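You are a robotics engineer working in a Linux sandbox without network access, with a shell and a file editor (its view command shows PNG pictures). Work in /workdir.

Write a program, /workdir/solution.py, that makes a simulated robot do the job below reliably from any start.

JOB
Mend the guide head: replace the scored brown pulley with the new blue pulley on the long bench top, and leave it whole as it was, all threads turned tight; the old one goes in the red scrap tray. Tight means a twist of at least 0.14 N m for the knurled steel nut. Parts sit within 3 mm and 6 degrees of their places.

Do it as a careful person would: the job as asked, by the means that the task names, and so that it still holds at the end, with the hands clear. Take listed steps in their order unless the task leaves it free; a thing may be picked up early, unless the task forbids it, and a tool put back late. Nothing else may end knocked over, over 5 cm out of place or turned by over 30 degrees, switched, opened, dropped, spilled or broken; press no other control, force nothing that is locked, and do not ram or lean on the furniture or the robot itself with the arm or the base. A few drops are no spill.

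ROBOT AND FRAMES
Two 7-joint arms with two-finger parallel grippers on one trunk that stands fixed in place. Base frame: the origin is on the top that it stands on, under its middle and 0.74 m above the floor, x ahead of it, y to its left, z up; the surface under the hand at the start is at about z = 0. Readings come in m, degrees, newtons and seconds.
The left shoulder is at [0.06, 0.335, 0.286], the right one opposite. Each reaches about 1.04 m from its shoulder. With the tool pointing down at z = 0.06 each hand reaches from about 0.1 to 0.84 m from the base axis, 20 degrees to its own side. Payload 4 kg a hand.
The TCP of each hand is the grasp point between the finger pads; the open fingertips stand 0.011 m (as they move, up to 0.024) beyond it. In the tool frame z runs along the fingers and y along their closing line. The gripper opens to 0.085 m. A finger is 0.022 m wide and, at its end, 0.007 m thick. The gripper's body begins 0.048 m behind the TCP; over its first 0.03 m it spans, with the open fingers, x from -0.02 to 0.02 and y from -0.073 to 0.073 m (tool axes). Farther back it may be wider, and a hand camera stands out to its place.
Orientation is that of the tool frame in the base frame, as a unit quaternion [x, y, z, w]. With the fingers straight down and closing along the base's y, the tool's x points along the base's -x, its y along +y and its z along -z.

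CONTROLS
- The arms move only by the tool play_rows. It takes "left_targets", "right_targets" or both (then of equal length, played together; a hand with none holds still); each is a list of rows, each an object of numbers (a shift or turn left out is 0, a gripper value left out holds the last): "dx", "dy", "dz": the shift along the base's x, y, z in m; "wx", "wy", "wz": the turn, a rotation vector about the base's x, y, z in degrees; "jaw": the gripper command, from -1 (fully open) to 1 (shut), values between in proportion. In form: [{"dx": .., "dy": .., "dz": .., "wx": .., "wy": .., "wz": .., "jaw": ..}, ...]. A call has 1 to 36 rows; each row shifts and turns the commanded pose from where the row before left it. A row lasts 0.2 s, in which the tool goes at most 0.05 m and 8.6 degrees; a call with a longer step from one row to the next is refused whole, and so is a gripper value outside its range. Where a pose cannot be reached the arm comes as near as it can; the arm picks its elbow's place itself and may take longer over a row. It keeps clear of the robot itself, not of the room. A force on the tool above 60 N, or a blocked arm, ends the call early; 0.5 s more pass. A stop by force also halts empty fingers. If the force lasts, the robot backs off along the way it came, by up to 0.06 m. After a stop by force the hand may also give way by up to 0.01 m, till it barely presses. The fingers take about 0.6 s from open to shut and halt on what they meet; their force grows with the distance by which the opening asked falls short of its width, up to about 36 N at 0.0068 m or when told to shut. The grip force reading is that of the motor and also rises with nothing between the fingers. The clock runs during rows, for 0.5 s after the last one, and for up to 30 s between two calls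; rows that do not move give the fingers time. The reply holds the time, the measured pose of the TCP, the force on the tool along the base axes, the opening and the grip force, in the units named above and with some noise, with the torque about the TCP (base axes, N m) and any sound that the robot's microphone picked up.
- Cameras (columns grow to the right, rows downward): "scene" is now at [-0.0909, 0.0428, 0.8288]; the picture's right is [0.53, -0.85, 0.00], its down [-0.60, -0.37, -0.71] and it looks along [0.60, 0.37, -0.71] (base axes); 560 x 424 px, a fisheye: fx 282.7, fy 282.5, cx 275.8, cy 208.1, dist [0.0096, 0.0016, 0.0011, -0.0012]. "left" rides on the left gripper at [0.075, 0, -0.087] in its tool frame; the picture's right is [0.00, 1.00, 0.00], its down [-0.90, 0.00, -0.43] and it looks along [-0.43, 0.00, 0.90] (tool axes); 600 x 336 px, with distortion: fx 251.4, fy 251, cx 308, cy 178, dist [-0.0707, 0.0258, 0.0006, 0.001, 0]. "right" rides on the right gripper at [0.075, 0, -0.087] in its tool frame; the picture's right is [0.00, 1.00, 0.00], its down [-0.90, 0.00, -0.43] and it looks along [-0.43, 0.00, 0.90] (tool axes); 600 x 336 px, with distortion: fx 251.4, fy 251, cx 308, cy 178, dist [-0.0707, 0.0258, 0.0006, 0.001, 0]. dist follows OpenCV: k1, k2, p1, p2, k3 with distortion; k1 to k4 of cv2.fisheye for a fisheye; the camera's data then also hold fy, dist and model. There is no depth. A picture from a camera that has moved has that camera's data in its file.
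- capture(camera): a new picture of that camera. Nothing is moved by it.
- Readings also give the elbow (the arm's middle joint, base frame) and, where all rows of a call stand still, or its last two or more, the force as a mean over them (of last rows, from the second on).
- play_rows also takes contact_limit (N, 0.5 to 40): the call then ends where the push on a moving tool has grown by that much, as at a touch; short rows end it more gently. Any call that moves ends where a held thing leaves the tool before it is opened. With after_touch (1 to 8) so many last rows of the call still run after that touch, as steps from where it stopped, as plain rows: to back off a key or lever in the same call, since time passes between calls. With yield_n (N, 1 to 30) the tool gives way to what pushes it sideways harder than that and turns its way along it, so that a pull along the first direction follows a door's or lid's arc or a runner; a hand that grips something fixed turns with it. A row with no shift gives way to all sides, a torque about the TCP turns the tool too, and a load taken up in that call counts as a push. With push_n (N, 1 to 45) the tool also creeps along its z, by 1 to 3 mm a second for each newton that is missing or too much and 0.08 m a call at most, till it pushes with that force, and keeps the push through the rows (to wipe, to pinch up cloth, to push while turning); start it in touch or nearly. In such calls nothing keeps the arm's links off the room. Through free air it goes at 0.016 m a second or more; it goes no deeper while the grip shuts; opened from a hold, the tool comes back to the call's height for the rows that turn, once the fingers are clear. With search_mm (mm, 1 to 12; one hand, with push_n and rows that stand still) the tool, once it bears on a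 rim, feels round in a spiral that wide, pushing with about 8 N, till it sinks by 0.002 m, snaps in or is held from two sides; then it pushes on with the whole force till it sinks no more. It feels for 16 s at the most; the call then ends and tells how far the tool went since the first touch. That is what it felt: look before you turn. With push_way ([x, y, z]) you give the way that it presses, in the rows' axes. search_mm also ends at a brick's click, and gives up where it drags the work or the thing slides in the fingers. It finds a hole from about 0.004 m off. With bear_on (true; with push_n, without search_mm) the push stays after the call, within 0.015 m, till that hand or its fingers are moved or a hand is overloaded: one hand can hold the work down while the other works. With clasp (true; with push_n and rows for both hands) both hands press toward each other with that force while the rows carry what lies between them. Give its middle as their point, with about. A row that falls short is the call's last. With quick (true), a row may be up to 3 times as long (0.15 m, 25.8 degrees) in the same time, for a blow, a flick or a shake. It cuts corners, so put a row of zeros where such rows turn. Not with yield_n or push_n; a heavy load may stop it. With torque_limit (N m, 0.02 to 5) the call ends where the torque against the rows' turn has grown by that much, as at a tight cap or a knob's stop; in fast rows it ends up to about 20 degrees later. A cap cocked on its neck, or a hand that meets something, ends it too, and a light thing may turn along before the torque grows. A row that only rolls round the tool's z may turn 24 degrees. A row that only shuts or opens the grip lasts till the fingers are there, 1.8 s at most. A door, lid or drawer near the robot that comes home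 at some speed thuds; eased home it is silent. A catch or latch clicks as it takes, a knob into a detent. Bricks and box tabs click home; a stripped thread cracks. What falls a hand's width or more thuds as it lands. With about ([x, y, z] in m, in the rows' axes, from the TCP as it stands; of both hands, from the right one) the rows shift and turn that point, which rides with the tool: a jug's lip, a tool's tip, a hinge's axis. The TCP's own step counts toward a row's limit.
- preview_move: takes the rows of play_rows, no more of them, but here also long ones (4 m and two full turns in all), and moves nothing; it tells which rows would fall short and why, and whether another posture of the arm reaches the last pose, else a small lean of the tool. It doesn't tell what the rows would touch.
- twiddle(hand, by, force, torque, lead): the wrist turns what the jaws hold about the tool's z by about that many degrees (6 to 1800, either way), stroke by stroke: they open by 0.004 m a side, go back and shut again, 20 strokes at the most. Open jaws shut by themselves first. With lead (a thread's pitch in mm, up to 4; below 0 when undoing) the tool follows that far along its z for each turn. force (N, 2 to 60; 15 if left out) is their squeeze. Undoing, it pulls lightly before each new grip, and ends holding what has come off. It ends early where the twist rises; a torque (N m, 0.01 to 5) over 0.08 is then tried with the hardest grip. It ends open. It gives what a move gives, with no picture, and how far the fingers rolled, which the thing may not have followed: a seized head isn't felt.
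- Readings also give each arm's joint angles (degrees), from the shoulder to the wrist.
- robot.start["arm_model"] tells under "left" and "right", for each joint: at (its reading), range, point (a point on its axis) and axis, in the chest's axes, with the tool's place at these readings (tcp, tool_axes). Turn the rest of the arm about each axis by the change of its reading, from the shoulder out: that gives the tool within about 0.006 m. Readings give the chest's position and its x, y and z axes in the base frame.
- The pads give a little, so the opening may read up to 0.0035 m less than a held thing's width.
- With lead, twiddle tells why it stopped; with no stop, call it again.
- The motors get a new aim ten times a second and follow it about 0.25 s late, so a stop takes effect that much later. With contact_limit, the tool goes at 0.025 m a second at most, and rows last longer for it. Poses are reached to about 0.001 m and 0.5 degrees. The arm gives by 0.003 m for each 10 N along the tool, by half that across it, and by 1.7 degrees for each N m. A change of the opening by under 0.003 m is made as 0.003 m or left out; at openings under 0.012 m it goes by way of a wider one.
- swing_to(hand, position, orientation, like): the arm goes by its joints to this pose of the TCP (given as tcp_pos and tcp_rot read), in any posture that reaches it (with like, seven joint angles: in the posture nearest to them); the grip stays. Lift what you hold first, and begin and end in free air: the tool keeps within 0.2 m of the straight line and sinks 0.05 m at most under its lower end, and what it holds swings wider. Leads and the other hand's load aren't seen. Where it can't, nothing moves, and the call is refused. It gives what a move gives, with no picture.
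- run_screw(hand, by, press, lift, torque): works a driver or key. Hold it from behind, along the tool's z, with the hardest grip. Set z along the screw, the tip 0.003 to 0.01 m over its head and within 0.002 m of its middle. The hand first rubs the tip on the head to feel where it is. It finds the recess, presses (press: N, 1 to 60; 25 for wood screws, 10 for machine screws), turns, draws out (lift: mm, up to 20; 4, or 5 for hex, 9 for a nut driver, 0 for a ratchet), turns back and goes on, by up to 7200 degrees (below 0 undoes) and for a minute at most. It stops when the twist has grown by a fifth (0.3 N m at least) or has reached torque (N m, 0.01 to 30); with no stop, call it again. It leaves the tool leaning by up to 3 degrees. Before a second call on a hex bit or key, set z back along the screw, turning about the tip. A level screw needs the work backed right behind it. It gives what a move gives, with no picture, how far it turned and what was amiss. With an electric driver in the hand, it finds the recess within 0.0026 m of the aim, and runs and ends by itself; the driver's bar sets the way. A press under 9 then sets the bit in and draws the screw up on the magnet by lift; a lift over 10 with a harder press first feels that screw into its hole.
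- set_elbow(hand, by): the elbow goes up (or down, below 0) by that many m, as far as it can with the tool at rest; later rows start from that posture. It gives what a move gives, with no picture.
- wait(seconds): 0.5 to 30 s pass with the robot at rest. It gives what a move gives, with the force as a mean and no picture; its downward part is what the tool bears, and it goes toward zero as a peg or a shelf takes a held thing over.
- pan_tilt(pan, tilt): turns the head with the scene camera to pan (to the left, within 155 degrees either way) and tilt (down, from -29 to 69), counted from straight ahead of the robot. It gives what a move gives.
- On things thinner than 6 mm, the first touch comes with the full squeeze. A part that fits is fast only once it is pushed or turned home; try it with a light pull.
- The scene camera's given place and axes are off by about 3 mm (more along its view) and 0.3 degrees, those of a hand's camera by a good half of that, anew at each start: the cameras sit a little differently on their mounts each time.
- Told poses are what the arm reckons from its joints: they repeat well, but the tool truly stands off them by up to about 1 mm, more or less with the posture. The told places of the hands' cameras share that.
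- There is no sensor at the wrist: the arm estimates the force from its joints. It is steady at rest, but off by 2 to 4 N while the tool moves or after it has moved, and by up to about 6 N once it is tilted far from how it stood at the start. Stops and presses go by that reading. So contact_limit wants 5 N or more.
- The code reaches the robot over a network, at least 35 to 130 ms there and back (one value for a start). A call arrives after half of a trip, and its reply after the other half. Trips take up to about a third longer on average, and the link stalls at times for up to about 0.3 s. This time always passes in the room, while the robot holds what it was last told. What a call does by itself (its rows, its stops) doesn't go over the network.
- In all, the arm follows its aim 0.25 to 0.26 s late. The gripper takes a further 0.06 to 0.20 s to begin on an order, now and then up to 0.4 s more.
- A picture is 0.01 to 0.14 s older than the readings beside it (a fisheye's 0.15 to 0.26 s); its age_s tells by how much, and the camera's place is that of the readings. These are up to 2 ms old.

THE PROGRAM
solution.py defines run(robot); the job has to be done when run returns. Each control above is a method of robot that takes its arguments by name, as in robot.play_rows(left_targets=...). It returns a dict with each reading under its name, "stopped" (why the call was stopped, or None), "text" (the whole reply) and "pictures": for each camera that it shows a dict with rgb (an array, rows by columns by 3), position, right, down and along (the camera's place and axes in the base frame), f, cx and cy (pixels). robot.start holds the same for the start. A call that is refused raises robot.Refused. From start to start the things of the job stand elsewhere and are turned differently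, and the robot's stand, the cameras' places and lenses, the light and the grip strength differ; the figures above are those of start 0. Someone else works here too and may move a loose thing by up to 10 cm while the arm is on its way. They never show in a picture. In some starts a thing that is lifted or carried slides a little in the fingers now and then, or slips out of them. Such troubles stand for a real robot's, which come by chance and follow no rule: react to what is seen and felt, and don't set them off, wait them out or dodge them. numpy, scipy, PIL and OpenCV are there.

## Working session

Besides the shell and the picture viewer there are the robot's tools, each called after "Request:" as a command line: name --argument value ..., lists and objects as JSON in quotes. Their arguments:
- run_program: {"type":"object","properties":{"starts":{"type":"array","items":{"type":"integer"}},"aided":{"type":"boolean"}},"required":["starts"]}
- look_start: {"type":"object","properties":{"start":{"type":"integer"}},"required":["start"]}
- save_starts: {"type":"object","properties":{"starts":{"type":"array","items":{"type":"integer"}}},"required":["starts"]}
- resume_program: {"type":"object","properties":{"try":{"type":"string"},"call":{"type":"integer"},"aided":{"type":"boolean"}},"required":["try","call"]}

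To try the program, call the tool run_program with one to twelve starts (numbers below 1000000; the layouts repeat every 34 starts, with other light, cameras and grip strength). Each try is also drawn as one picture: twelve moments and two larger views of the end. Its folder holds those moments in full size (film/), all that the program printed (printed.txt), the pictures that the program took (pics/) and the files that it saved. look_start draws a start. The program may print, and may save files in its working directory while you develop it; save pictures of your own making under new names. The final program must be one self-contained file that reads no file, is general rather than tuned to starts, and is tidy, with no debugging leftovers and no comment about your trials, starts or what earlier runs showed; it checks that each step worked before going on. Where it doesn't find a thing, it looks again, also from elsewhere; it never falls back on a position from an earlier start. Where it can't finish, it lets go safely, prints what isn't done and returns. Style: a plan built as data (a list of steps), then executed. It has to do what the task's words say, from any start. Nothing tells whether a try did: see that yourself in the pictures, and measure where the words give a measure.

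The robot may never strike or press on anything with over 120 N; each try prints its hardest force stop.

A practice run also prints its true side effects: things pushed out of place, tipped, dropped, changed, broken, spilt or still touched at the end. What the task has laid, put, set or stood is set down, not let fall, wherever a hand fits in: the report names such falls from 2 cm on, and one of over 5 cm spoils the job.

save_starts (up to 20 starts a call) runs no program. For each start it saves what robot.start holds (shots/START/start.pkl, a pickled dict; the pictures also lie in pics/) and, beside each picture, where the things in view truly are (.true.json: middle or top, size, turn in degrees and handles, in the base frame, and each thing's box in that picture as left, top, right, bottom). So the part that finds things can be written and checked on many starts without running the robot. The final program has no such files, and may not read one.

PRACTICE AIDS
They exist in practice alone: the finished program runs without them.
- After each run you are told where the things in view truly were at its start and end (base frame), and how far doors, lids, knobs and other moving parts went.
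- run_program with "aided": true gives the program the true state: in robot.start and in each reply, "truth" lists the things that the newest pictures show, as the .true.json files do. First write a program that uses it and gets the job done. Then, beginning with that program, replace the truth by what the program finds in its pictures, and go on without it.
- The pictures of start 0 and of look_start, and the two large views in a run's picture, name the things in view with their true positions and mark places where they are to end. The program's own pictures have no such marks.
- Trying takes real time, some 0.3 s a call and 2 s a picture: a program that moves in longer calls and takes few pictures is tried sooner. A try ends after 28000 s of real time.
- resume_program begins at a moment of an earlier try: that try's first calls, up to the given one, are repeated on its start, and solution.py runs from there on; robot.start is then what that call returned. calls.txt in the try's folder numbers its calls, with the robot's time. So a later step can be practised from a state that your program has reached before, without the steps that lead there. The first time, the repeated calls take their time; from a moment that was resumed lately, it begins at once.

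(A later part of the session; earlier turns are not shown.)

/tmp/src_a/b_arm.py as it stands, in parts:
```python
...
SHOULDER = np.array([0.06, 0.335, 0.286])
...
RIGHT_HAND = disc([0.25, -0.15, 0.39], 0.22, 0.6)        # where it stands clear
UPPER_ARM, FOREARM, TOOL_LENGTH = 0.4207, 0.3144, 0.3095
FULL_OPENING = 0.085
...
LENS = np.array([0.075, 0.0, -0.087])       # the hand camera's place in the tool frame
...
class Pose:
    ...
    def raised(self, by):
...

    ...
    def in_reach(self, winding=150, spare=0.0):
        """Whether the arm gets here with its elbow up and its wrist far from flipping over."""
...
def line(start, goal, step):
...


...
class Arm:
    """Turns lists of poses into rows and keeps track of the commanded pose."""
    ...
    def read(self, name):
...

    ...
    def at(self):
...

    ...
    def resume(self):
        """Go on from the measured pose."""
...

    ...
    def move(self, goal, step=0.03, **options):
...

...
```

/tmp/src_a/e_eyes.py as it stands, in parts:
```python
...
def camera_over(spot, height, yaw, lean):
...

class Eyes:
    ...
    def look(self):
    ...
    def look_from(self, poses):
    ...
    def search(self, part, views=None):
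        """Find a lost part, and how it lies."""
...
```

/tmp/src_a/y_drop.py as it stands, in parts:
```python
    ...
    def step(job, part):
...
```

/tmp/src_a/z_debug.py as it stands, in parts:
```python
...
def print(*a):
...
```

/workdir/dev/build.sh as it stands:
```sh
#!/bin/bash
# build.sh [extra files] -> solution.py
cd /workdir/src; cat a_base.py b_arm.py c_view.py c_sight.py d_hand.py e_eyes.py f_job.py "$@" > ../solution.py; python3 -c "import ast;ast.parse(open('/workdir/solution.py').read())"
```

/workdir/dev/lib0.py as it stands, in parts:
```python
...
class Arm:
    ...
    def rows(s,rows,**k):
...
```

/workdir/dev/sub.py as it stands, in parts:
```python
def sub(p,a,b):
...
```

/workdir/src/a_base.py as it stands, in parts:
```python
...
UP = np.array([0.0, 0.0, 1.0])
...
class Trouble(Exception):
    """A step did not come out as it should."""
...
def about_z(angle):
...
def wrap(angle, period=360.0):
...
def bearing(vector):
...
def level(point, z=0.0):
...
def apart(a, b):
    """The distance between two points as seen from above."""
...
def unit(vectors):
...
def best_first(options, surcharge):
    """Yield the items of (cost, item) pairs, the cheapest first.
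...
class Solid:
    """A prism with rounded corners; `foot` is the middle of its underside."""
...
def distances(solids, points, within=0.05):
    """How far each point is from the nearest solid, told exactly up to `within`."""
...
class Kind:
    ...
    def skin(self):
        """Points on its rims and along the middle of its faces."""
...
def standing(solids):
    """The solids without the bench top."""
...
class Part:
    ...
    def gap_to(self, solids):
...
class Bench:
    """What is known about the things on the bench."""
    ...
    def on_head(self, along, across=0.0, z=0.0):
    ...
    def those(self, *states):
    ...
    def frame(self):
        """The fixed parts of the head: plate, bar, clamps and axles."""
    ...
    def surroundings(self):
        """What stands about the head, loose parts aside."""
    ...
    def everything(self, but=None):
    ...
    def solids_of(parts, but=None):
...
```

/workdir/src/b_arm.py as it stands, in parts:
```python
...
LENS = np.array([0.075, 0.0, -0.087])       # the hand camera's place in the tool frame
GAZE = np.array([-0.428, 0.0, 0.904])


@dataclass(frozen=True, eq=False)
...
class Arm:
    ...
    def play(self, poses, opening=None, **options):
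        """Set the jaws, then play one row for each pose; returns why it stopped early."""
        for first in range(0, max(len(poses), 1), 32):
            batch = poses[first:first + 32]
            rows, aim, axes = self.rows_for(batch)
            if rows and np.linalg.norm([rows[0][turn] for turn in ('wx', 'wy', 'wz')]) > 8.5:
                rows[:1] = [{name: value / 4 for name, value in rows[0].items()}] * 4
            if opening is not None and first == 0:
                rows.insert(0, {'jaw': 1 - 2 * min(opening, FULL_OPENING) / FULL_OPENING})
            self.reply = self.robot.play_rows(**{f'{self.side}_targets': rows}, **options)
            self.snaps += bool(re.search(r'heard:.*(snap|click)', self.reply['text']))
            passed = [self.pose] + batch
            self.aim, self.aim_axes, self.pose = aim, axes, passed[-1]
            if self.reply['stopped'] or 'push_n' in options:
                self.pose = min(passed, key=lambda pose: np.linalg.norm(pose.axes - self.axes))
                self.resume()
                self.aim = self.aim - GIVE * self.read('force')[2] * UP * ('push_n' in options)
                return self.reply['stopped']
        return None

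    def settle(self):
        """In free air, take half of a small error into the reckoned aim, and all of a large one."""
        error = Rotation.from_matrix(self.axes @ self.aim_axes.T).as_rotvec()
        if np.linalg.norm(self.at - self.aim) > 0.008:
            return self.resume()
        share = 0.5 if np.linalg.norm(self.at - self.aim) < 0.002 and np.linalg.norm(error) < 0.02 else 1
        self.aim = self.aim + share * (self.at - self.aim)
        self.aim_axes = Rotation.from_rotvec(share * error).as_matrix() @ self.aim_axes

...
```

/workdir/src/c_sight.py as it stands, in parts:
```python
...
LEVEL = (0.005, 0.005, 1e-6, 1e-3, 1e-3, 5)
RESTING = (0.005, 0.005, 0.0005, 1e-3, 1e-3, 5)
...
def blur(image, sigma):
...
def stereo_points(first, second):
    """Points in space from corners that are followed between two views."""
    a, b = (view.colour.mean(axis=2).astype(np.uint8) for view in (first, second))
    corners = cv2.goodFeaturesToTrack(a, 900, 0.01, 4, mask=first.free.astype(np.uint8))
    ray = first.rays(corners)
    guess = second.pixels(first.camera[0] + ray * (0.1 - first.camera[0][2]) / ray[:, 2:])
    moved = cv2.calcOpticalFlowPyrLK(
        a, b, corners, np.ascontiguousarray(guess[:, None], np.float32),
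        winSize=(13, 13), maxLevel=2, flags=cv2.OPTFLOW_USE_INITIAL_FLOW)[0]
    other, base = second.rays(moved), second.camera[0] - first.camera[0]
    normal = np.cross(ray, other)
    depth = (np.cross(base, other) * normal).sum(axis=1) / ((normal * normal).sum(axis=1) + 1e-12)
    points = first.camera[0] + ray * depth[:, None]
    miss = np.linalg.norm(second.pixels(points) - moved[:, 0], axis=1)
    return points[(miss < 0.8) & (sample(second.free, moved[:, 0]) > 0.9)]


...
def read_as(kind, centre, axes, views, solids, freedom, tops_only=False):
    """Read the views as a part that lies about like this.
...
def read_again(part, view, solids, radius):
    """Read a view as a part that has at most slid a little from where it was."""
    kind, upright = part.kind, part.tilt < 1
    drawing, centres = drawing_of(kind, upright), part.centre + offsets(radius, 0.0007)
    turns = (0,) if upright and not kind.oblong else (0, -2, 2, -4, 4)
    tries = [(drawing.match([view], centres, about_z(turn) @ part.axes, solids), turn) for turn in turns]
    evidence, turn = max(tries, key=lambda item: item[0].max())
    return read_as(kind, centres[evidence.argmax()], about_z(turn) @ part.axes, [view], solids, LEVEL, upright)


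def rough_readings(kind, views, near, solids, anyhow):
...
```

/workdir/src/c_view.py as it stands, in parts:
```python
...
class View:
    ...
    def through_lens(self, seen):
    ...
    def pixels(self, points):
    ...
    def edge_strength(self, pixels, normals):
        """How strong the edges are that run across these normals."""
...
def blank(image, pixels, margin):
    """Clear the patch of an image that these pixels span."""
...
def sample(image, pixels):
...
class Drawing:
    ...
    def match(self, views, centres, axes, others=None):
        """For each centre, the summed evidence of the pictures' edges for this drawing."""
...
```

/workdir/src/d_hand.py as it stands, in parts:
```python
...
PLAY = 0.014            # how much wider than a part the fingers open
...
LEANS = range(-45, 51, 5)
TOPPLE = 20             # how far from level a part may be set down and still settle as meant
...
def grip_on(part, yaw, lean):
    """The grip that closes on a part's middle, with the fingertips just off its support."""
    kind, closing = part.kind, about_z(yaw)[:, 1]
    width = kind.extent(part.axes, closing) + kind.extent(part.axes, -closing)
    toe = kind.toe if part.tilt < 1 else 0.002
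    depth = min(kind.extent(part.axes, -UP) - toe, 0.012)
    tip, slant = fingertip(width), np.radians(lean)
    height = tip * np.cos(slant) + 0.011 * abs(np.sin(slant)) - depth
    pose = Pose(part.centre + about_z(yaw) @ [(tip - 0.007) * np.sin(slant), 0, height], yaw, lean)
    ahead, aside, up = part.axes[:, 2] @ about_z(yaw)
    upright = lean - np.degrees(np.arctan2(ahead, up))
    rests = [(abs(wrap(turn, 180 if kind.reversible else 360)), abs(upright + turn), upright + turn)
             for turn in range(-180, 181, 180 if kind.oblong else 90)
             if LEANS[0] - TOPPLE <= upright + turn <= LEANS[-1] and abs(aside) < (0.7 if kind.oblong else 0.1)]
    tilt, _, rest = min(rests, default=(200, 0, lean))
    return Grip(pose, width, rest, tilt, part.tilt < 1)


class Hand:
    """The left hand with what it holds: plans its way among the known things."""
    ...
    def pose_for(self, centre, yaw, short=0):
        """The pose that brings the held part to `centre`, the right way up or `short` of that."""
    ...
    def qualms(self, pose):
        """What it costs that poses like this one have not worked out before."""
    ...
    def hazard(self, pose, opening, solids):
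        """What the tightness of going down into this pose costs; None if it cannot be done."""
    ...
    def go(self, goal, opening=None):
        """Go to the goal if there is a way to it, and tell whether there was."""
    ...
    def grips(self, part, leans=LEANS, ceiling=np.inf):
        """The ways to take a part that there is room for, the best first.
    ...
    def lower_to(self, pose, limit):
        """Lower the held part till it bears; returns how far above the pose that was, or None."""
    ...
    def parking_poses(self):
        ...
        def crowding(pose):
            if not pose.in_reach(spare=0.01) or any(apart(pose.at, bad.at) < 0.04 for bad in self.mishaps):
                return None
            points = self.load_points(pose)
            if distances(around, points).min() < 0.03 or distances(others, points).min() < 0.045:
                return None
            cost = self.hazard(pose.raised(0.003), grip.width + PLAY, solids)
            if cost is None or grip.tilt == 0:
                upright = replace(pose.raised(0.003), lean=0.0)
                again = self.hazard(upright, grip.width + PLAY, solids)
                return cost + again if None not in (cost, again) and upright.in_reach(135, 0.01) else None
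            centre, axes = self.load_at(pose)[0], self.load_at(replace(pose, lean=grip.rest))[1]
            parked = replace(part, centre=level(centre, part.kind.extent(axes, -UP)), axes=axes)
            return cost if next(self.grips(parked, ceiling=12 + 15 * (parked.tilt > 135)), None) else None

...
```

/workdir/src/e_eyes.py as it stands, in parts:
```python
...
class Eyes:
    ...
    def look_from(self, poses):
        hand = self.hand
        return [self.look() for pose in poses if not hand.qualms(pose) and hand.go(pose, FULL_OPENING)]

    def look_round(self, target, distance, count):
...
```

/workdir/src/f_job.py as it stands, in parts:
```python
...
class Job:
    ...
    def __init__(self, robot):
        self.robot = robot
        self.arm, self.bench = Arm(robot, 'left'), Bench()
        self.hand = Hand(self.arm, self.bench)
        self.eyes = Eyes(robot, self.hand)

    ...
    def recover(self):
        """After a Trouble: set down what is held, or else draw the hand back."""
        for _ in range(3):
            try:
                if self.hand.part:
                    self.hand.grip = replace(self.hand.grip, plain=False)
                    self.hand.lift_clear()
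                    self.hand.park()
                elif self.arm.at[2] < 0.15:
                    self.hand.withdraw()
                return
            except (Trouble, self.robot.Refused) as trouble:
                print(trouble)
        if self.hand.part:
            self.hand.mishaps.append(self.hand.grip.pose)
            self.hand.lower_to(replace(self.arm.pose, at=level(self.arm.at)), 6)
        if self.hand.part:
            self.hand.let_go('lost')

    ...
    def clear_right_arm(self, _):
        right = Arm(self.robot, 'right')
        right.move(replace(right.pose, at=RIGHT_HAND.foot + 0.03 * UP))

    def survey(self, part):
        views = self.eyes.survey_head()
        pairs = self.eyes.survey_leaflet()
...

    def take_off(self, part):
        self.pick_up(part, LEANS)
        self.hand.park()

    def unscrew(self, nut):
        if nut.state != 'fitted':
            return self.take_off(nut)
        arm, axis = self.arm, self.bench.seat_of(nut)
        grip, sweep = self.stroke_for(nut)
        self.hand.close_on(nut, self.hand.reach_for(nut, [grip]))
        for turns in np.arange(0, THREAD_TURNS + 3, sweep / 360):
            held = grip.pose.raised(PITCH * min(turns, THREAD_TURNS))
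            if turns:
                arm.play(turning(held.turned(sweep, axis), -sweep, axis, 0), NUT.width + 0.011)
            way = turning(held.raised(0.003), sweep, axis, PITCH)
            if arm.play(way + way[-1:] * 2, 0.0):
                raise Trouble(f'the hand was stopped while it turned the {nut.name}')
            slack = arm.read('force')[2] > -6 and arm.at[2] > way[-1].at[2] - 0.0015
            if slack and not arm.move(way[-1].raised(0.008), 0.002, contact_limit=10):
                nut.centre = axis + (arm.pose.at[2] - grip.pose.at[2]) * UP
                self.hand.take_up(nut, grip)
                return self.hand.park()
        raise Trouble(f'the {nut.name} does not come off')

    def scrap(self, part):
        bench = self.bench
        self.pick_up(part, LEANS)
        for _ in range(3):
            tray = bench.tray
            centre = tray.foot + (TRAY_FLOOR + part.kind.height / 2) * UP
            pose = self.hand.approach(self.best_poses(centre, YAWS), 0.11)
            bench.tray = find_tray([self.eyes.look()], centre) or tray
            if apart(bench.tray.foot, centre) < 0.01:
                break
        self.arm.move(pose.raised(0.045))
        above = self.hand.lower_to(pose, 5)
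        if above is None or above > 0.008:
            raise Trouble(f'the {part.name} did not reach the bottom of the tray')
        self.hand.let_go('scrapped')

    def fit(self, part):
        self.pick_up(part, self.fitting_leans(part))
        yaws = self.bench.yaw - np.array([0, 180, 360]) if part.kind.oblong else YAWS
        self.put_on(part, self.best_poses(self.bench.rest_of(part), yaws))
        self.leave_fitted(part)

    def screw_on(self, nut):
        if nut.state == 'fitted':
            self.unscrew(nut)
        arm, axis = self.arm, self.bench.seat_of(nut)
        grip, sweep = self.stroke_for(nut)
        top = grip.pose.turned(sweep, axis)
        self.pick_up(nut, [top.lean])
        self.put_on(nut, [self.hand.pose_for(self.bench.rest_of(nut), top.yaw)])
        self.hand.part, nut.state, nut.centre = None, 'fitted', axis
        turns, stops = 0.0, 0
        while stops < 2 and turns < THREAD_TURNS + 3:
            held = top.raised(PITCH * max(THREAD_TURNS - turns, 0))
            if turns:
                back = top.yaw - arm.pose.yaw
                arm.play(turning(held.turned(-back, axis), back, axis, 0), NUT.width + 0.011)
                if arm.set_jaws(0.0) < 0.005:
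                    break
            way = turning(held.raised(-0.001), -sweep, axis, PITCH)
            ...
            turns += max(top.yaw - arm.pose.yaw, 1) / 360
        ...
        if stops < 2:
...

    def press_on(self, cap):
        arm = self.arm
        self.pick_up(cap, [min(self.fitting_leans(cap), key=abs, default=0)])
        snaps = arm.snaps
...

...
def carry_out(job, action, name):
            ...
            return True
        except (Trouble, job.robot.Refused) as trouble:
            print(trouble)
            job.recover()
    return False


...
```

```bash
cd /workdir; cat > dev/t_bridge.py <<'EOF'
import re,glob,sys
for d in sorted(glob.glob('runs/0[12]*_start*/log.txt')):
    L=open(d).read().split('\n')
    if not any('mended' in l for l in L): continue
    seq=[];hold=False
    for l in L:
        m=re.search(r'H close_on <(\w+ ?\w*) (fitted|loose).* G\(\[.*?\] y(-?\d+)',l)
        if m:
            hold=m.group(1).startswith('bridge')
            if hold: seq.append(('g',int(m.group(3))))
        m=re.search(r'H approach +-> \(\[.*?\] y(-?\d+)',l)
        if m and hold: seq.append(('p',int(m.group(1))))
    tot=sum(v if k=='p' else -v for k,v in seq)
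    if seq: print(d.split('/')[1],[v for k,v in seq],tot, 'REVERSED' if abs((tot+180)%360-180)>90 else '')
EOF
python3 dev/t_bridge.py | tail -70
```

```text
017_start34 [-135, -135, -117, -135, -135, -135] -18 
017_start39 [-135, -135] 0 
017_start44 [-135, -135, -125, -135, -135, -135] -10 
017_start53 [-135, -135, -135, -135, -135, -135, -135] 135 REVERSED
017_start58 [-135, -135] 0 
017_start61 [-135, -135, -130, -135] -5 
018_start12 [-135, -180, -180, -135] 0 
018_start3 [-135, -180, -180, -135] 0 
018_start6 [-135, -180, -180, -135] 0 
020_start107 [-135, -90, -90, -135] 0 
020_start110 [-135, -180, -180, -135] 0 
020_start112 [-135, -180, -180, -135] 0 
020_start114 [-135, -180, -180, -135] 0 
020_start115 [-135, -180, -180, -179, -135] 179 REVERSED
023_start105 [-135, -180, -180, -135] 0 
023_start109 [-135, -180, -180, -135] 0 
023_start116 [-135, -180, -180, -135] 0 
023_start117 [-135, -180, -180, -135] 0 
023_start118 [-135, -180, -180, -135] 0 
023_start119 [-135, -180, -180, -135] 0 
023_start121 [-135, -180, -180, -135] 0 
023_start122 [-135, -180, -180, -135] 0 
023_start123 [-135, -180, -180, -135] 0 
023_start124 [-135, -180, -180, -135] 0 
023_start125 [-135, -180, -180, -135] 0 
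027_start120 [-135, -180, -180, -135] 0 
027_start126 [-135, -180, -179, -135] -1 
027_start127 [-135, -180, -180, -135] 0 
027_start128 [-135, -180, -180, -135] 0 
027_start129 [-135, -180, -180, -135] 0 
027_start130 [-135, -180, -180, -135] 0 
027_start131 [-135, -180, -180, -135] 0 
027_start132 [-135, -180, -180, -135] 0 
027_start133 [-135, -180, -180, -135] 0 
027_start135 [-135, -180, -180, -135] 0 
027_start136 [-135, -180, -180, -135] 0 
028_start0 [-135, -135, -177, -180, -179, -135] 41 
028_start1 [-135, -135, -133, -135] -2 
028_start134 [-135, -135] 0 
028_start18 [-135, -135] 0 
028_start2 [-135, -135, -128, -105, -105, -135, -135, -150, -150, -135] -7 
028_start21 [-135, -135, -135, -135, -146, -135] 11 
028_start3 [-135, -135, -129, -135, -140, -135, -135, -135] -1 
029_start134 [-135, -180, -180, -135] 0 
029_start137 [-135, -150, -150, -135] 0 
029_start138 [-135, -180, -180, -135] 0 
029_start139 [-135, -180, -180, -135] 0 
029_start140 [-135, -150, -150, -135] 0 
029_start141 [-135, -60, -60, -135] 0 
029_start142 [-135, -180, -180, -135] 0 
029_start143 [-135, -180, -180, -135] 0 
029_start144 [-135, -175, -180, -180, -135] 175 REVERSED
029_start145 [-135, -180, -180, -135] 0 
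029_start146 [-135, -180, -180, -135] 0 
029_start147 [-135, -195, -195, -135] 0 
```

```bash
cd /workdir; cp -r src old/src_before_tidy; dev/build.sh; wc -l solution.py; awk 'length>100{print FILENAME":"FNR": "$0}' src/[a-f]*.py; cat > dev/unused.py <<'EOF'
import ast,re,collections
s=open('/workdir/solution.py').read(); t=ast.parse(s)
names=set()
for n in ast.walk(t):
    if isinstance(n,(ast.FunctionDef,ast.ClassDef)): names.add(n.name)
    if isinstance(n,(ast.Import,ast.ImportFrom)): names|={a.asname or a.name for a in n.names}
    if isinstance(n,ast.Name) and isinstance(n.ctx,ast.Store): names.add(n.id)
    if isinstance(n,ast.Attribute) and isinstance(n.ctx,ast.Store): names.add(n.attr)
    if isinstance(n,ast.arg): names.add(n.arg)
loads=collections.Counter()
for n in ast.walk(t):
    if isinstance(n,ast.Name) and isinstance(n.ctx,ast.Load): loads[n.id]+=1
    if isinstance(n,ast.Attribute) and isinstance(n.ctx,ast.Load): loads[n.attr]+=1
print('unused:',sorted(n for n in names if not loads[n]))
for f in ast.walk(t):
    if isinstance(f,ast.FunctionDef):
        st={n.id for n in ast.walk(f) if isinstance(n,ast.Name) and isinstance(n.ctx,ast.Store)}|{a.arg for a in f.args.args}
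        ld={n.id for n in ast.walk(f) if isinstance(n,ast.Name) and isinstance(n.ctx,ast.Load)}
        if st-ld-{'_','self'}: print(f.name, st-ld-{'_','self'})
EOF
python3 dev/unused.py
```

```text
1802 solution.py
src/a_base.py:181:         inner = replace(body, foot=body.foot + body.height / 2 * UP, length=self.length - 0.3 * self.width,
src/a_base.py:284:         solids += [Solid(self.on_head(end * 0.113), 0.03, 0.02, 0.028, self.axes) for end in (-1, 1)]
src/a_base.py:308:         return self.surroundings() + self.frame() + self.solids_of(self.those('fitted', 'scrapped'), but)
src/b_arm.py:58:         way, along = (self.wrist - SHOULDER) / span, (UPPER_ARM ** 2 - FOREARM ** 2 + span ** 2) / (2 * span)
src/b_arm.py:59:         return SHOULDER + along * way + np.sqrt(max(UPPER_ARM ** 2 - along ** 2, 0)) * unit(UP - way[2] * way)
src/b_arm.py:186:             rows.append(dict(zip(('dx', 'dy', 'dz', 'wx', 'wy', 'wz'), map(float, [*shift, *turn]))))
src/b_arm.py:222:         share = 0.5 if np.linalg.norm(self.at - self.aim) < 0.002 and np.linalg.norm(error) < 0.02 else 1
src/b_arm.py:239:             self.reply = self.robot.set_elbow(hand=self.side, by=round(min(self.sag - 0.01, 0.4), 3))
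src/c_sight.py:29:         votes = [sample(likeness, view.pixels(grid + z * UP)) for view, likeness in zip(views, maps)]
src/c_sight.py:30:         votes = np.array([blur(vote, kind.width / 0.009) - blur(vote, kind.width / 0.003) for vote in votes])
src/c_sight.py:35:         room, away = distances(solids, points, 0.06), np.linalg.norm(grid[peaks] - level(middle), axis=1)
src/c_sight.py:60:     """The centre and yaw of the head, known by its brown pulley and what lies round that; or None."""
src/c_sight.py:84:         strength = view.edge_strength(view.pixels(centre + points @ about_z(yaw).T) + shifts, normals)
src/c_sight.py:156:         tilts, rolls = ((0, 12, -12, 24, -24), (0, 30, -30, 60, -60, 90)) if anyhow else ((0,), (0, 90))
src/c_sight.py:206:     tries = [(drawing.match([view], centres, about_z(turn) @ part.axes, solids), turn) for turn in turns]
src/c_sight.py:208:     return read_as(kind, centres[evidence.argmax()], about_z(turn) @ part.axes, [view], solids, LEVEL, upright)
src/c_sight.py:222:     enough = (0.75 if kind.oblong else 0.5) * max((fills.max() for fills, _, _ in options), default=0)
src/c_sight.py:246:             weight = 1.0 if freedom is RESTING else 0.85 if placed.gap_to(standing(solids)) < 0.005 else 0.5
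src/c_view.py:21:         skin = skin[(skin[:, 0] < 0.03) & (skin[:, 2] > -0.06) & (np.abs(skin[:, 1]) >= opening / 2)]
src/c_view.py:24:             blank(self.free, self.through_lens((skin[skin[:, 1] * side > 0] - LENS) @ lens_axes.T), 6)
src/c_view.py:177:     strength = view.edge_strength(pixels[:, None] + steps[:, None] * normals[:, None], normals[:, None])
src/d_hand.py:37:              if LEANS[0] - TOPPLE <= upright + turn <= LEANS[-1] and abs(aside) < (0.7 if kind.oblong else 0.1)]
src/d_hand.py:117:                 fine = [step for pair in zip(up[-1:] + across, across) for step in line(*pair, 0.016)]
src/d_hand.py:122:             return pose.in_reach(170) and self.room([pose], opening, solids) > min(0.012, given) - 0.001
src/d_hand.py:186:             cost = ((abs(slant) + abs(grip.rest) + max(LEANS[0] - grip.rest, 0)) / 10 + grip.tilt / 6
src/d_hand.py:188:             options += [(cost + (10 + 3 * abs(ahead) + 800 * up if ahead or up else 0), (grip, ahead, up))
src/d_hand.py:193:             return replace(grip, pose=grip.pose.shifted(shift), plain=grip.plain and not shift.any())
src/d_hand.py:197:                             lambda way: self.hazard(shifted(*way).pose, way[0].width + PLAY, solids))
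src/d_hand.py:259:         rise = next((up for up in rises if distances(solids, points + up * UP).min() > 0.011), rises[-1])
src/d_hand.py:269:         if self.part and (self.arm.opening < 0.005 or 'left the tool' in (self.arm.reply['stopped'] or '')):
src/d_hand.py:311:             if not pose.in_reach(spare=0.01) or any(apart(pose.at, bad.at) < 0.04 for bad in self.mishaps):
src/d_hand.py:320:                 return cost + again if None not in (cost, again) and upright.in_reach(135, 0.01) else None
src/d_hand.py:323:             return cost if next(self.grips(parked, ceiling=12 + 15 * (parked.tilt > 135)), None) else None
src/d_hand.py:328:         """Set the held part down on the bench. Unless it was held squarely it has to be found anew."""
src/d_hand.py:338:         part.centre, part.axes = level(part.centre, part.kind.height / 2), about_z(bearing(part.axes[:, 0]))
src/e_eyes.py:30:         return [self.look() for pose in poses if not hand.qualms(pose) and hand.go(pose, FULL_OPENING)]
src/e_eyes.py:50:                 return option[0] + 12 * max(alike - 0.8, 0) + abs(pose.yaw - self.hand.arm.pose.yaw) / 500
src/e_eyes.py:66:             views = self.look_from([camera_over(level(spot) - shift, 0.5, yaw, 15) for shift in (0, back)])
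src/e_eyes.py:132:         twins = bench.solids_of(other for other in bench.those('loose') if other.kind.colour == kind.colour)
src/f_job.py:68:         options = [(abs(yaw - self.bench.yaw + 180) / 100, self.hand.pose_for(centre, yaw)) for yaw in yaws]
src/f_job.py:78:             above = self.hand.lower_to(replace(self.arm.pose, at=level(self.arm.pose.at, pose.at[2])), 8)
src/f_job.py:104:                     worth = count + 300 * room - abs(lean) / 2 - abs(middle - self.bench.yaw + 180) / 50
src/f_job.py:274:     print('Not done: ' + '; '.join(step[2] for step in left) if left else 'The guide head is mended.')
unused: ['_', '__init__']
```

```bash
cd /workdir; cat > dev/tidy1.py <<'EOF'
exec(open('/workdir/dev/sub.py').read())
A='a_base.py'
sub(A, """        inner = replace(body, foot=body.foot + body.height / 2 * UP, length=self.length - 0.3 * self.width,
                        width=0.7 * self.width, corner=0.35 * self.width)""",
"""        inner = replace(body, foot=body.foot + body.height / 2 * UP, corner=0.35 * self.width,
                        length=self.length - 0.3 * self.width, width=0.7 * self.width)""")
sub(A, """        solids += [Solid(self.on_head(end * 0.113), 0.03, 0.02, 0.028, self.axes) for end in (-1, 1)]""",
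"""        solids += [Solid(self.on_head(end), 0.03, 0.02, 0.028, self.axes) for end in (-0.113, 0.113)]""".replace(" for end in (-0.113, 0.113)]", "\n                   for end in (-0.113, 0.113)]"))
sub(A, """        return self.surroundings() + self.frame() + self.solids_of(self.those('fitted', 'scrapped'), but)""",
"""        parts = self.solids_of(self.those('fitted', 'scrapped'), but)
        return self.surroundings() + self.frame() + parts""")
B='b_arm.py'
sub(B, """        way, along = (self.wrist - SHOULDER) / span, (UPPER_ARM ** 2 - FOREARM ** 2 + span ** 2) / (2 * span)
        return SHOULDER + along * way + np.sqrt(max(UPPER_ARM ** 2 - along ** 2, 0)) * unit(UP - way[2] * way)""",
"""        way = (self.wrist - SHOULDER) / span
        along = (UPPER_ARM ** 2 - FOREARM ** 2 + span ** 2) / (2 * span)
        above = np.sqrt(max(UPPER_ARM ** 2 - along ** 2, 0))
        return SHOULDER + along * way + above * unit(UP - way[2] * way)""")
sub(B, """            rows.append(dict(zip(('dx', 'dy', 'dz', 'wx', 'wy', 'wz'), map(float, [*shift, *turn]))))""",
"""            rows.append(dict(zip(SHIFTS + TURNS, map(float, [*shift, *turn]))))""")
sub(B, """[rows[0][turn] for turn in ('wx', 'wy', 'wz')]""", """[rows[0][turn] for turn in TURNS]""")
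sub(B, """GAZE = np.array([-0.428, 0.0, 0.904])
""", """GAZE = np.array([-0.428, 0.0, 0.904])
SHIFTS, TURNS = ('dx', 'dy', 'dz'), ('wx', 'wy', 'wz')
""")
sub(B, """        if np.linalg.norm(self.at - self.aim) > 0.008:
            return self.resume()
        share = 0.5 if np.linalg.norm(self.at - self.aim) < 0.002 and np.linalg.norm(error) < 0.02 else 1
""", """        off = np.linalg.norm(self.at - self.aim)
        if off > 0.008:
            return self.resume()
        share = 0.5 if off < 0.002 and np.linalg.norm(error) < 0.02 else 1
""")
sub(B, """            self.reply = self.robot.set_elbow(hand=self.side, by=round(min(self.sag - 0.01, 0.4), 3))""",
"""            rise = round(min(self.sag - 0.01, 0.4), 3)
            self.reply = self.robot.set_elbow(hand=self.side, by=rise)""")
C='c_sight.py'
sub(C, """        votes = [sample(likeness, view.pixels(grid + z * UP)) for view, likeness in zip(views, maps)]
        votes = np.array([blur(vote, kind.width / 0.009) - blur(vote, kind.width / 0.003) for vote in votes])
""", """        votes = [sample(like, view.pixels(grid + z * UP)) for view, like in zip(views, maps)]
        votes = [blur(vote, kind.width / 0.009) - blur(vote, kind.width / 0.003) for vote in votes]
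""")
sub(C, """        room, away = distances(solids, points, 0.06), np.linalg.norm(grid[peaks] - level(middle), axis=1)
""", """        room = distances(solids, points, 0.06)
        away = np.linalg.norm(grid[peaks] - level(middle), axis=1)
""")
sub(C, '''"""The centre and yaw of the head, known by its brown pulley and what lies round that; or None."""''',
'''"""The centre and yaw of the head, known by the brown pulley and its neighbours; or None."""''')
sub(C, """        strength = view.edge_strength(view.pixels(centre + points @ about_z(yaw).T) + shifts, normals)
""", """        pixels = view.pixels(centre + points @ about_z(yaw).T)
        strength = view.edge_strength(pixels + shifts, normals)
""")
sub(C, """        tilts, rolls = ((0, 12, -12, 24, -24), (0, 30, -30, 60, -60, 90)) if anyhow else ((0,), (0, 90))
""", """        tilts = (0, 12, -12, 24, -24) if anyhow else (0,)
        rolls = (0, 30, -30, 60, -60, 90) if anyhow else (0, 90)
""")
sub(C, """    turns = (0,) if upright and not kind.oblong else (0, -2, 2, -4, 4)
    tries = [(drawing.match([view], centres, about_z(turn) @ part.axes, solids), turn) for turn in turns]
    evidence, turn = max(tries, key=lambda item: item[0].max())
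    return read_as(kind, centres[evidence.argmax()], about_z(turn) @ part.axes, [view], solids, LEVEL, upright)
""", """    turns = (0,) if upright and not kind.oblong else (0, -2, 2, -4, 4)
    tries = [(drawing.match([view], centres, axes, solids), axes)
             for axes in (about_z(turn) @ part.axes for turn in turns)]
    evidence, axes = max(tries, key=lambda item: item[0].max())
    return read_as(kind, centres[evidence.argmax()], axes, [view], solids, LEVEL, upright)
""")
sub(C, """    enough = (0.75 if kind.oblong else 0.5) * max((fills.max() for fills, _, _ in options), default=0)
""", """    fullest = max((fills.max() for fills, _, _ in options), default=0)
    enough = (0.75 if kind.oblong else 0.5) * fullest
""")
sub(C, """            weight = 1.0 if freedom is RESTING else 0.85 if placed.gap_to(standing(solids)) < 0.005 else 0.5
""", """            leans_on = placed.gap_to(standing(solids)) < 0.005
            weight = 1.0 if freedom is RESTING else 0.85 if leans_on else 0.5
""")
sub(C, """    corners = cv2.goodFeaturesToTrack(a, 900, 0.01, 4, mask=first.free.astype(np.uint8))
""", """    corners = cv2.goodFeaturesToTrack(a, 900, 0.01, 4, mask=first.free.astype(np.uint8))
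    if corners is None:
        return np.zeros((0, 3))
""")
V='c_view.py'
sub(V, """        skin = skin[(skin[:, 0] < 0.03) & (skin[:, 2] > -0.06) & (np.abs(skin[:, 1]) >= opening / 2)]
""", """        x, y, z = skin.T
        fingers = (x < 0.03) & (z > -0.06) & (np.abs(y) >= opening / 2)
""")
sub(V, """            blank(self.free, self.through_lens((skin[skin[:, 1] * side > 0] - LENS) @ lens_axes.T), 6)
""", """            finger = skin[fingers & (y * side > 0)]
            blank(self.free, self.through_lens((finger - LENS) @ lens_axes.T), 6)
""")
sub(V, """    strength = view.edge_strength(pixels[:, None] + steps[:, None] * normals[:, None], normals[:, None])
""", """    probes = pixels[:, None] + steps[:, None] * normals[:, None]
    strength = view.edge_strength(probes, normals[:, None])
""")
D='d_hand.py'
sub(D, """    rests = [(abs(wrap(turn, 180 if kind.reversible else 360)), abs(upright + turn), upright + turn)
             for turn in range(-180, 181, 180 if kind.oblong else 90)
             if LEANS[0] - TOPPLE <= upright + turn <= LEANS[-1] and abs(aside) < (0.7 if kind.oblong else 0.1)]
""", """    rightable = abs(aside) < (0.7 if kind.oblong else 0.1)
    rests = [(abs(wrap(turn, 180 if kind.reversible else 360)), abs(upright + turn), upright + turn)
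             for turn in range(-180, 181, 180 if kind.oblong else 90)
             if rightable and LEANS[0] - TOPPLE <= upright + turn <= LEANS[-1]]
""")
sub(D, """                fine = [step for pair in zip(up[-1:] + across, across) for step in line(*pair, 0.016)]
                room = self.room(fine, opening, solids)
""", """                pieces = (line(a, b, 0.016) for a, b in zip(up[-1:] + across, across))
                room = self.room(sum(pieces, []), opening, solids)
""")
sub(D, """            return pose.in_reach(170) and self.room([pose], opening, solids) > min(0.012, given) - 0.001
""", """            return (pose.in_reach(170)
                    and self.room([pose], opening, solids) > min(0.012, given) - 0.001)
""")
sub(D, """            cost = ((abs(slant) + abs(grip.rest) + max(LEANS[0] - grip.rest, 0)) / 10 + grip.tilt / 6
                    + abs(yaw - liked) / 200 + 8 * (grip.plain and slant not in leans))
            options += [(cost + (10 + 3 * abs(ahead) + 800 * up if ahead or up else 0), (grip, ahead, up))
                        for ahead, up in shifts]

        def shifted(grip, ahead, up):
            shift = about_z(grip.pose.yaw) @ [ahead * (0.03 if kind.oblong else 0.006), 0, up]
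            return replace(grip, pose=grip.pose.shifted(shift), plain=grip.plain and not shift.any())

        solids = self.bench.everything(part)
        ranked = best_first([option for option in options if option[0] < ceiling],
                            lambda way: self.hazard(shifted(*way).pose, way[0].width + PLAY, solids))
        return (shifted(*way) for way in ranked)
""", """            leaning = abs(slant) + abs(grip.rest) + max(LEANS[0] - grip.rest, 0)
            cost = (leaning / 10 + grip.tilt / 6 + abs(yaw - liked) / 200
                    + 8 * (grip.plain and slant not in leans))
            for ahead, up in shifts:
                off_middle = 10 + 3 * abs(ahead) + 800 * up if ahead or up else 0
                options.append((cost + off_middle, (grip, ahead, up)))

        def shifted(grip, ahead, up):
            shift = about_z(grip.pose.yaw) @ [ahead * (0.03 if kind.oblong else 0.006), 0, up]
            plain = grip.plain and not shift.any()
            return replace(grip, pose=grip.pose.shifted(shift), plain=plain)

        def tightness(way):
            grip = shifted(*way)
            return self.hazard(grip.pose, grip.width + PLAY, solids)

        solids = self.bench.everything(part)
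        ranked = best_first([option for option in options if option[0] < ceiling], tightness)
        return (shifted(*way) for way in ranked)
""")
sub(D, """        rise = next((up for up in rises if distances(solids, points + up * UP).min() > 0.011), rises[-1])
        stopped = self.arm.move(self.arm.pose.raised(rise), 0.008)
""", """        enough = (up for up in rises if distances(solids, points + up * UP).min() > 0.011)
        stopped = self.arm.move(self.arm.pose.raised(next(enough, rises[-1])), 0.008)
""")
sub(D, """        if self.part and (self.arm.opening < 0.005 or 'left the tool' in (self.arm.reply['stopped'] or '')):
""", """        empty = self.arm.opening < 0.005 or 'left the tool' in (self.arm.reply['stopped'] or '')
        if self.part and empty:
""")
sub(D, """            if not pose.in_reach(spare=0.01) or any(apart(pose.at, bad.at) < 0.04 for bad in self.mishaps):
                return None
""", """            tried = any(apart(pose.at, mishap.at) < 0.04 for mishap in self.mishaps)
            if tried or not pose.in_reach(spare=0.01):
                return None
""")
sub(D, """            if cost is None or grip.tilt == 0:
                upright = replace(pose.raised(0.003), lean=0.0)
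                again = self.hazard(upright, grip.width + PLAY, solids)
                return cost + again if None not in (cost, again) and upright.in_reach(135, 0.01) else None
""", """            if cost is None:
                return None
            if grip.tilt == 0:
                upright = replace(pose.raised(0.003), lean=0.0)
                again = self.hazard(upright, grip.width + PLAY, solids)
                return cost + again if again is not None and upright.in_reach(135, 0.01) else None
""")
sub(D, """            return cost if next(self.grips(parked, ceiling=12 + 15 * (parked.tilt > 135)), None) else None
""", """            regrips = self.grips(parked, ceiling=12 + 15 * (parked.tilt > 135))
            return cost if next(regrips, None) else None
""")
sub(D, '''"""Set the held part down on the bench. Unless it was held squarely it has to be found anew."""''',
'''"""Set the held part down on the bench. Unless held squarely, it has to be found anew."""''')
sub(D, """        part.centre, part.axes = level(part.centre, part.kind.height / 2), about_z(bearing(part.axes[:, 0]))
""", """        part.centre = level(part.centre, part.kind.height / 2)
        part.axes = about_z(bearing(part.axes[:, 0]))
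""")
E='e_eyes.py'
sub(E, """        hand = self.hand
        return [self.look() for pose in poses if not hand.qualms(pose) and hand.go(pose, FULL_OPENING)]
""", '''        """A view from each of the poses that the hand can get to."""
        return [self.look() for pose in poses
                if not self.hand.qualms(pose) and self.hand.go(pose, FULL_OPENING)]
''')
sub(E, """                return option[0] + 12 * max(alike - 0.8, 0) + abs(pose.yaw - self.hand.arm.pose.yaw) / 500
""", """                turn = abs(pose.yaw - self.hand.arm.pose.yaw)
                return option[0] + 12 * max(alike - 0.8, 0) + turn / 500
""")
sub(E, """            views = self.look_from([camera_over(level(spot) - shift, 0.5, yaw, 15) for shift in (0, back)])
""", """            views = self.look_from([camera_over(level(spot) - shift, 0.5, yaw, 15)
                                    for shift in (0, back)])
""")
sub(E, """        twins = bench.solids_of(other for other in bench.those('loose') if other.kind.colour == kind.colour)
""", """        twins = bench.solids_of(other for other in bench.those('loose')
                                if other.kind.colour == kind.colour)
""")
F='f_job.py'
sub(F, """        options = [(abs(yaw - self.bench.yaw + 180) / 100, self.hand.pose_for(centre, yaw)) for yaw in yaws]
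""", """        options = [(abs(yaw - self.bench.yaw + 180) / 100, self.hand.pose_for(centre, yaw))
                   for yaw in yaws]
""")
sub(F, """            above = self.hand.lower_to(replace(self.arm.pose, at=level(self.arm.pose.at, pose.at[2])), 8)
""", """            felt = self.arm.pose
            above = self.hand.lower_to(replace(felt, at=level(felt.at, pose.at[2])), 8)
""")
sub(F, """                    worth = count + 300 * room - abs(lean) / 2 - abs(middle - self.bench.yaw + 180) / 50
""", """                    askew = abs(middle - self.bench.yaw + 180)
                    worth = count + 300 * room - abs(lean) / 2 - askew / 50
""")
sub(F, """    print('Not done: ' + '; '.join(step[2] for step in left) if left else 'The guide head is mended.')
""", """    if left:
        print('Not done: ' + '; '.join(words for _, _, words in left))
    else:
        print('The guide head is mended.')
""")
EOF
python3 dev/tidy1.py; dev/build.sh; awk 'length>100{print FILENAME":"FNR": "$0}' src/[a-f]*.py; python3 dev/unused.py; cat dev/sub.py
```

```text
unused: ['_', '__init__']
def sub(p,a,b):
    p='/workdir/src/'+p; s=open(p).read(); assert s.count(a)==1,(p,a,s.count(a)); open(p,'w').write(s.replace(a,b))
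```

```bash
cd /workdir; cat > dev/tidy2.py <<'EOF'
exec(open('/workdir/dev/sub.py').read())
F='f_job.py'
sub(F, """        self.robot = robot
        self.arm, self.bench = Arm(robot, 'left'), Bench()
        self.hand = Hand(self.arm, self.bench)
""", """        self.faults = (Trouble, robot.Refused, ValueError, cv2.error)
        self.arm, self.right_arm, self.bench = Arm(robot, 'left'), Arm(robot, 'right'), Bench()
        self.hand = Hand(self.arm, self.bench)
""")
sub(F, """            except (Trouble, self.robot.Refused) as trouble:
                print(trouble)
""", """            except self.faults as fault:
                print(fault)
""")
sub(F, """        except (Trouble, job.robot.Refused) as trouble:
            print(trouble)
""", """        except job.faults as fault:
            print(fault)
""")
sub(F, """        right = Arm(self.robot, 'right')
        right.move(replace(right.pose, at=RIGHT_HAND.foot + 0.03 * UP))

    def survey(self, part):
""", '''        arm, place = self.right_arm, RIGHT_HAND.foot + 0.03 * UP
        arm.move(replace(arm.pose, at=place))
        if np.linalg.norm(arm.at - place) > 0.05:
            arm.resume()
            raise Trouble('the right arm did not get out of the way')

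    def survey(self, part):
        """Find the head, what stands about it, and the new part."""
''')
sub(F, """    def take_off(self, part):
""", '''    def take_off(self, part):
        """Draw a part off its axle and stand it on the bench."""
''')
sub(F, """    def unscrew(self, nut):
""", '''    def unscrew(self, nut):
        """Turn a nut stroke by stroke under a light pull till it comes free; then set it aside."""
''')
sub(F, """    def scrap(self, part):
""", '''    def scrap(self, part):
        """Set a part down in the tray, which is looked at once more from right above."""
''')
sub(F, """    def fit(self, part):
""", '''    def fit(self, part):
        """Slip a part over its axle, or over all three."""
''')
sub(F, """    def screw_on(self, nut):
""", '''    def screw_on(self, nut):
        """Run a nut down its thread till two strokes in a row are stopped by its torque."""
''')
sub(F, """    def press_on(self, cap):
""", '''    def press_on(self, cap):
        """Put the cap on and press it with the shut fingertips; it has to be heard to snap."""
''')
EOF
python3 dev/tidy2.py; dev/build.sh; awk 'length>100{print FILENAME":"FNR": "$0}' src/[a-f]*.py; python3 dev/unused.py; grep -n "robot" src/f_job.py; sed -n 80,152p src/z_debug.py; (cd dev; timeout 500 python3 t_plan.py 0 5 11 2>&1 | tail -8)
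```

```text
unused: ['_', '__init__']
21:    def __init__(self, robot):
22:        self.faults = (Trouble, robot.Refused, ValueError, cv2.error)
23:        self.arm, self.right_arm, self.bench = Arm(robot, 'left'), Arm(robot, 'right'), Bench()
25:        self.eyes = Eyes(robot, self.hand)
282:def run(robot):
283:    job, left = Job(robot), list(PLAN)
                known = ('t:', 'left_', 'right_', 'chest', 'head pan', 'right joints', 'left joints', 'truth')
                extra = [l[:130] for l in r['text'].split('\n') if not l.startswith(known)]
                a = Rotation.from_quat(r['left_tcp_rot']).as_matrix()
                opts = {x: y for x, y in k.items() if 'targets' not in x}
                n = len(k.get('left_targets', []))
                DEBUG.note('  ', DEBUG.calls, f"t{r['t']} n{n}", str(r['left_tcp_pos']), f"y{bearing(a[:, 1]) - 90:.1f} l{np.degrees(np.arcsin(a[2, 0])):.1f}",
                           'F', str(r['left_force']), 'Tz', r['left_torque'][2], 'w', r['left_width'], r['left_gripper_force'],
                           'j', str([round(x) for x in r['left_joint angles']]), 'el', r['left_elbow'][2], f"sag{Pose(np.array(r['left_tcp_pos']), bearing(a[:, 1]) - 90, np.degrees(np.arcsin(a[2, 0]))).elbow[2] - r['left_elbow'][2]:.2f}", '' if name == 'play_rows' else name, str(opts or ''), str(extra or ''))
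            return r
        return call


def _trace(owner, name, label):
    inner = owner[name] if isinstance(owner, dict) else getattr(owner, name)

    def traced(*a, **k):
        t = _time.process_time()
        shown = tuple(x for x in a if isinstance(x, (Part, Pose, Grip, str)))
        if label == 'STEP':
            DEBUG.note('STEP', a[1].__name__, a[2])
            return inner(*a, **k)
        try:
            r = inner(*a, **k)
        except Trouble as e:
            if not getattr(e, 'noted', False):
                e.noted = True
                DEBUG.note('TROUBLE', name, e)
            raise
        DEBUG.note(' ' + label, name, _fmt(tuple(x for x in a if isinstance(x, (Part, Pose, Grip, str)))), '->', r, f'cpu{_time.process_time() - t:.1f}')
        if name in ('search', 'check'):
            DEBUG.compare(a[1])
        return r
    if isinstance(owner, dict):
        owner[name] = traced
    else:
        setattr(owner, name, traced)


for _n in ('find_head', 'measure_head', 'find_leaflet', 'find_tray', 'identify'):
    _trace(globals(), _n, 'V')
_trace(globals(), 'carry_out', 'STEP')
for _n in ('search', 'check'):
    _trace(Eyes, _n, 'E')
for _n in ('reach_for', 'approach', 'lower_to', 'close_on', 'check_hold'):
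    if _n != 'check_hold':
        _trace(Hand, _n, 'H')
_trace(Job, 'stroke_for', 'J')
_init, _run, _print = Job.__init__, run, print


def print(*a):
    DEBUG.note('PRINT', *[str(x) for x in a])
    if not QUIET:
        _print(*a)


def _new_init(self, robot):
    _init(self, robot)
    DEBUG.job = self


Job.__init__ = _new_init


def run(robot):
    try:
        _run(_Spy(robot))
    except BaseException:
        import traceback
        DEBUG.note(traceback.format_exc())
        _print(traceback.format_exc()[-700:])
    finally:
        DEBUG.save()
0 6s rows1177 views3 cap@0.04,0.08 far nu@0.06,-0.10 near n@-0.12,-0.10 bridge@0.08,0.14 spacer@0.14,-0.08
5 11s rows1223 views3 cap@0.00,-0.08 far nu@0.08,-0.10 near n@-0.16,-0.08 bridge@0.18,-0.04 spacer@-0.08,-0.08 [new pulley y-225 l-30 True] new pu@-0.24,-0.10
11 6s rows1164 views3 cap@0.00,-0.08 far nu@0.08,-0.10 near n@-0.08,-0.10 bridge@-0.18,-0.08 spacer@0.10,0.08 [new pulley y-135 l-5 True]
```

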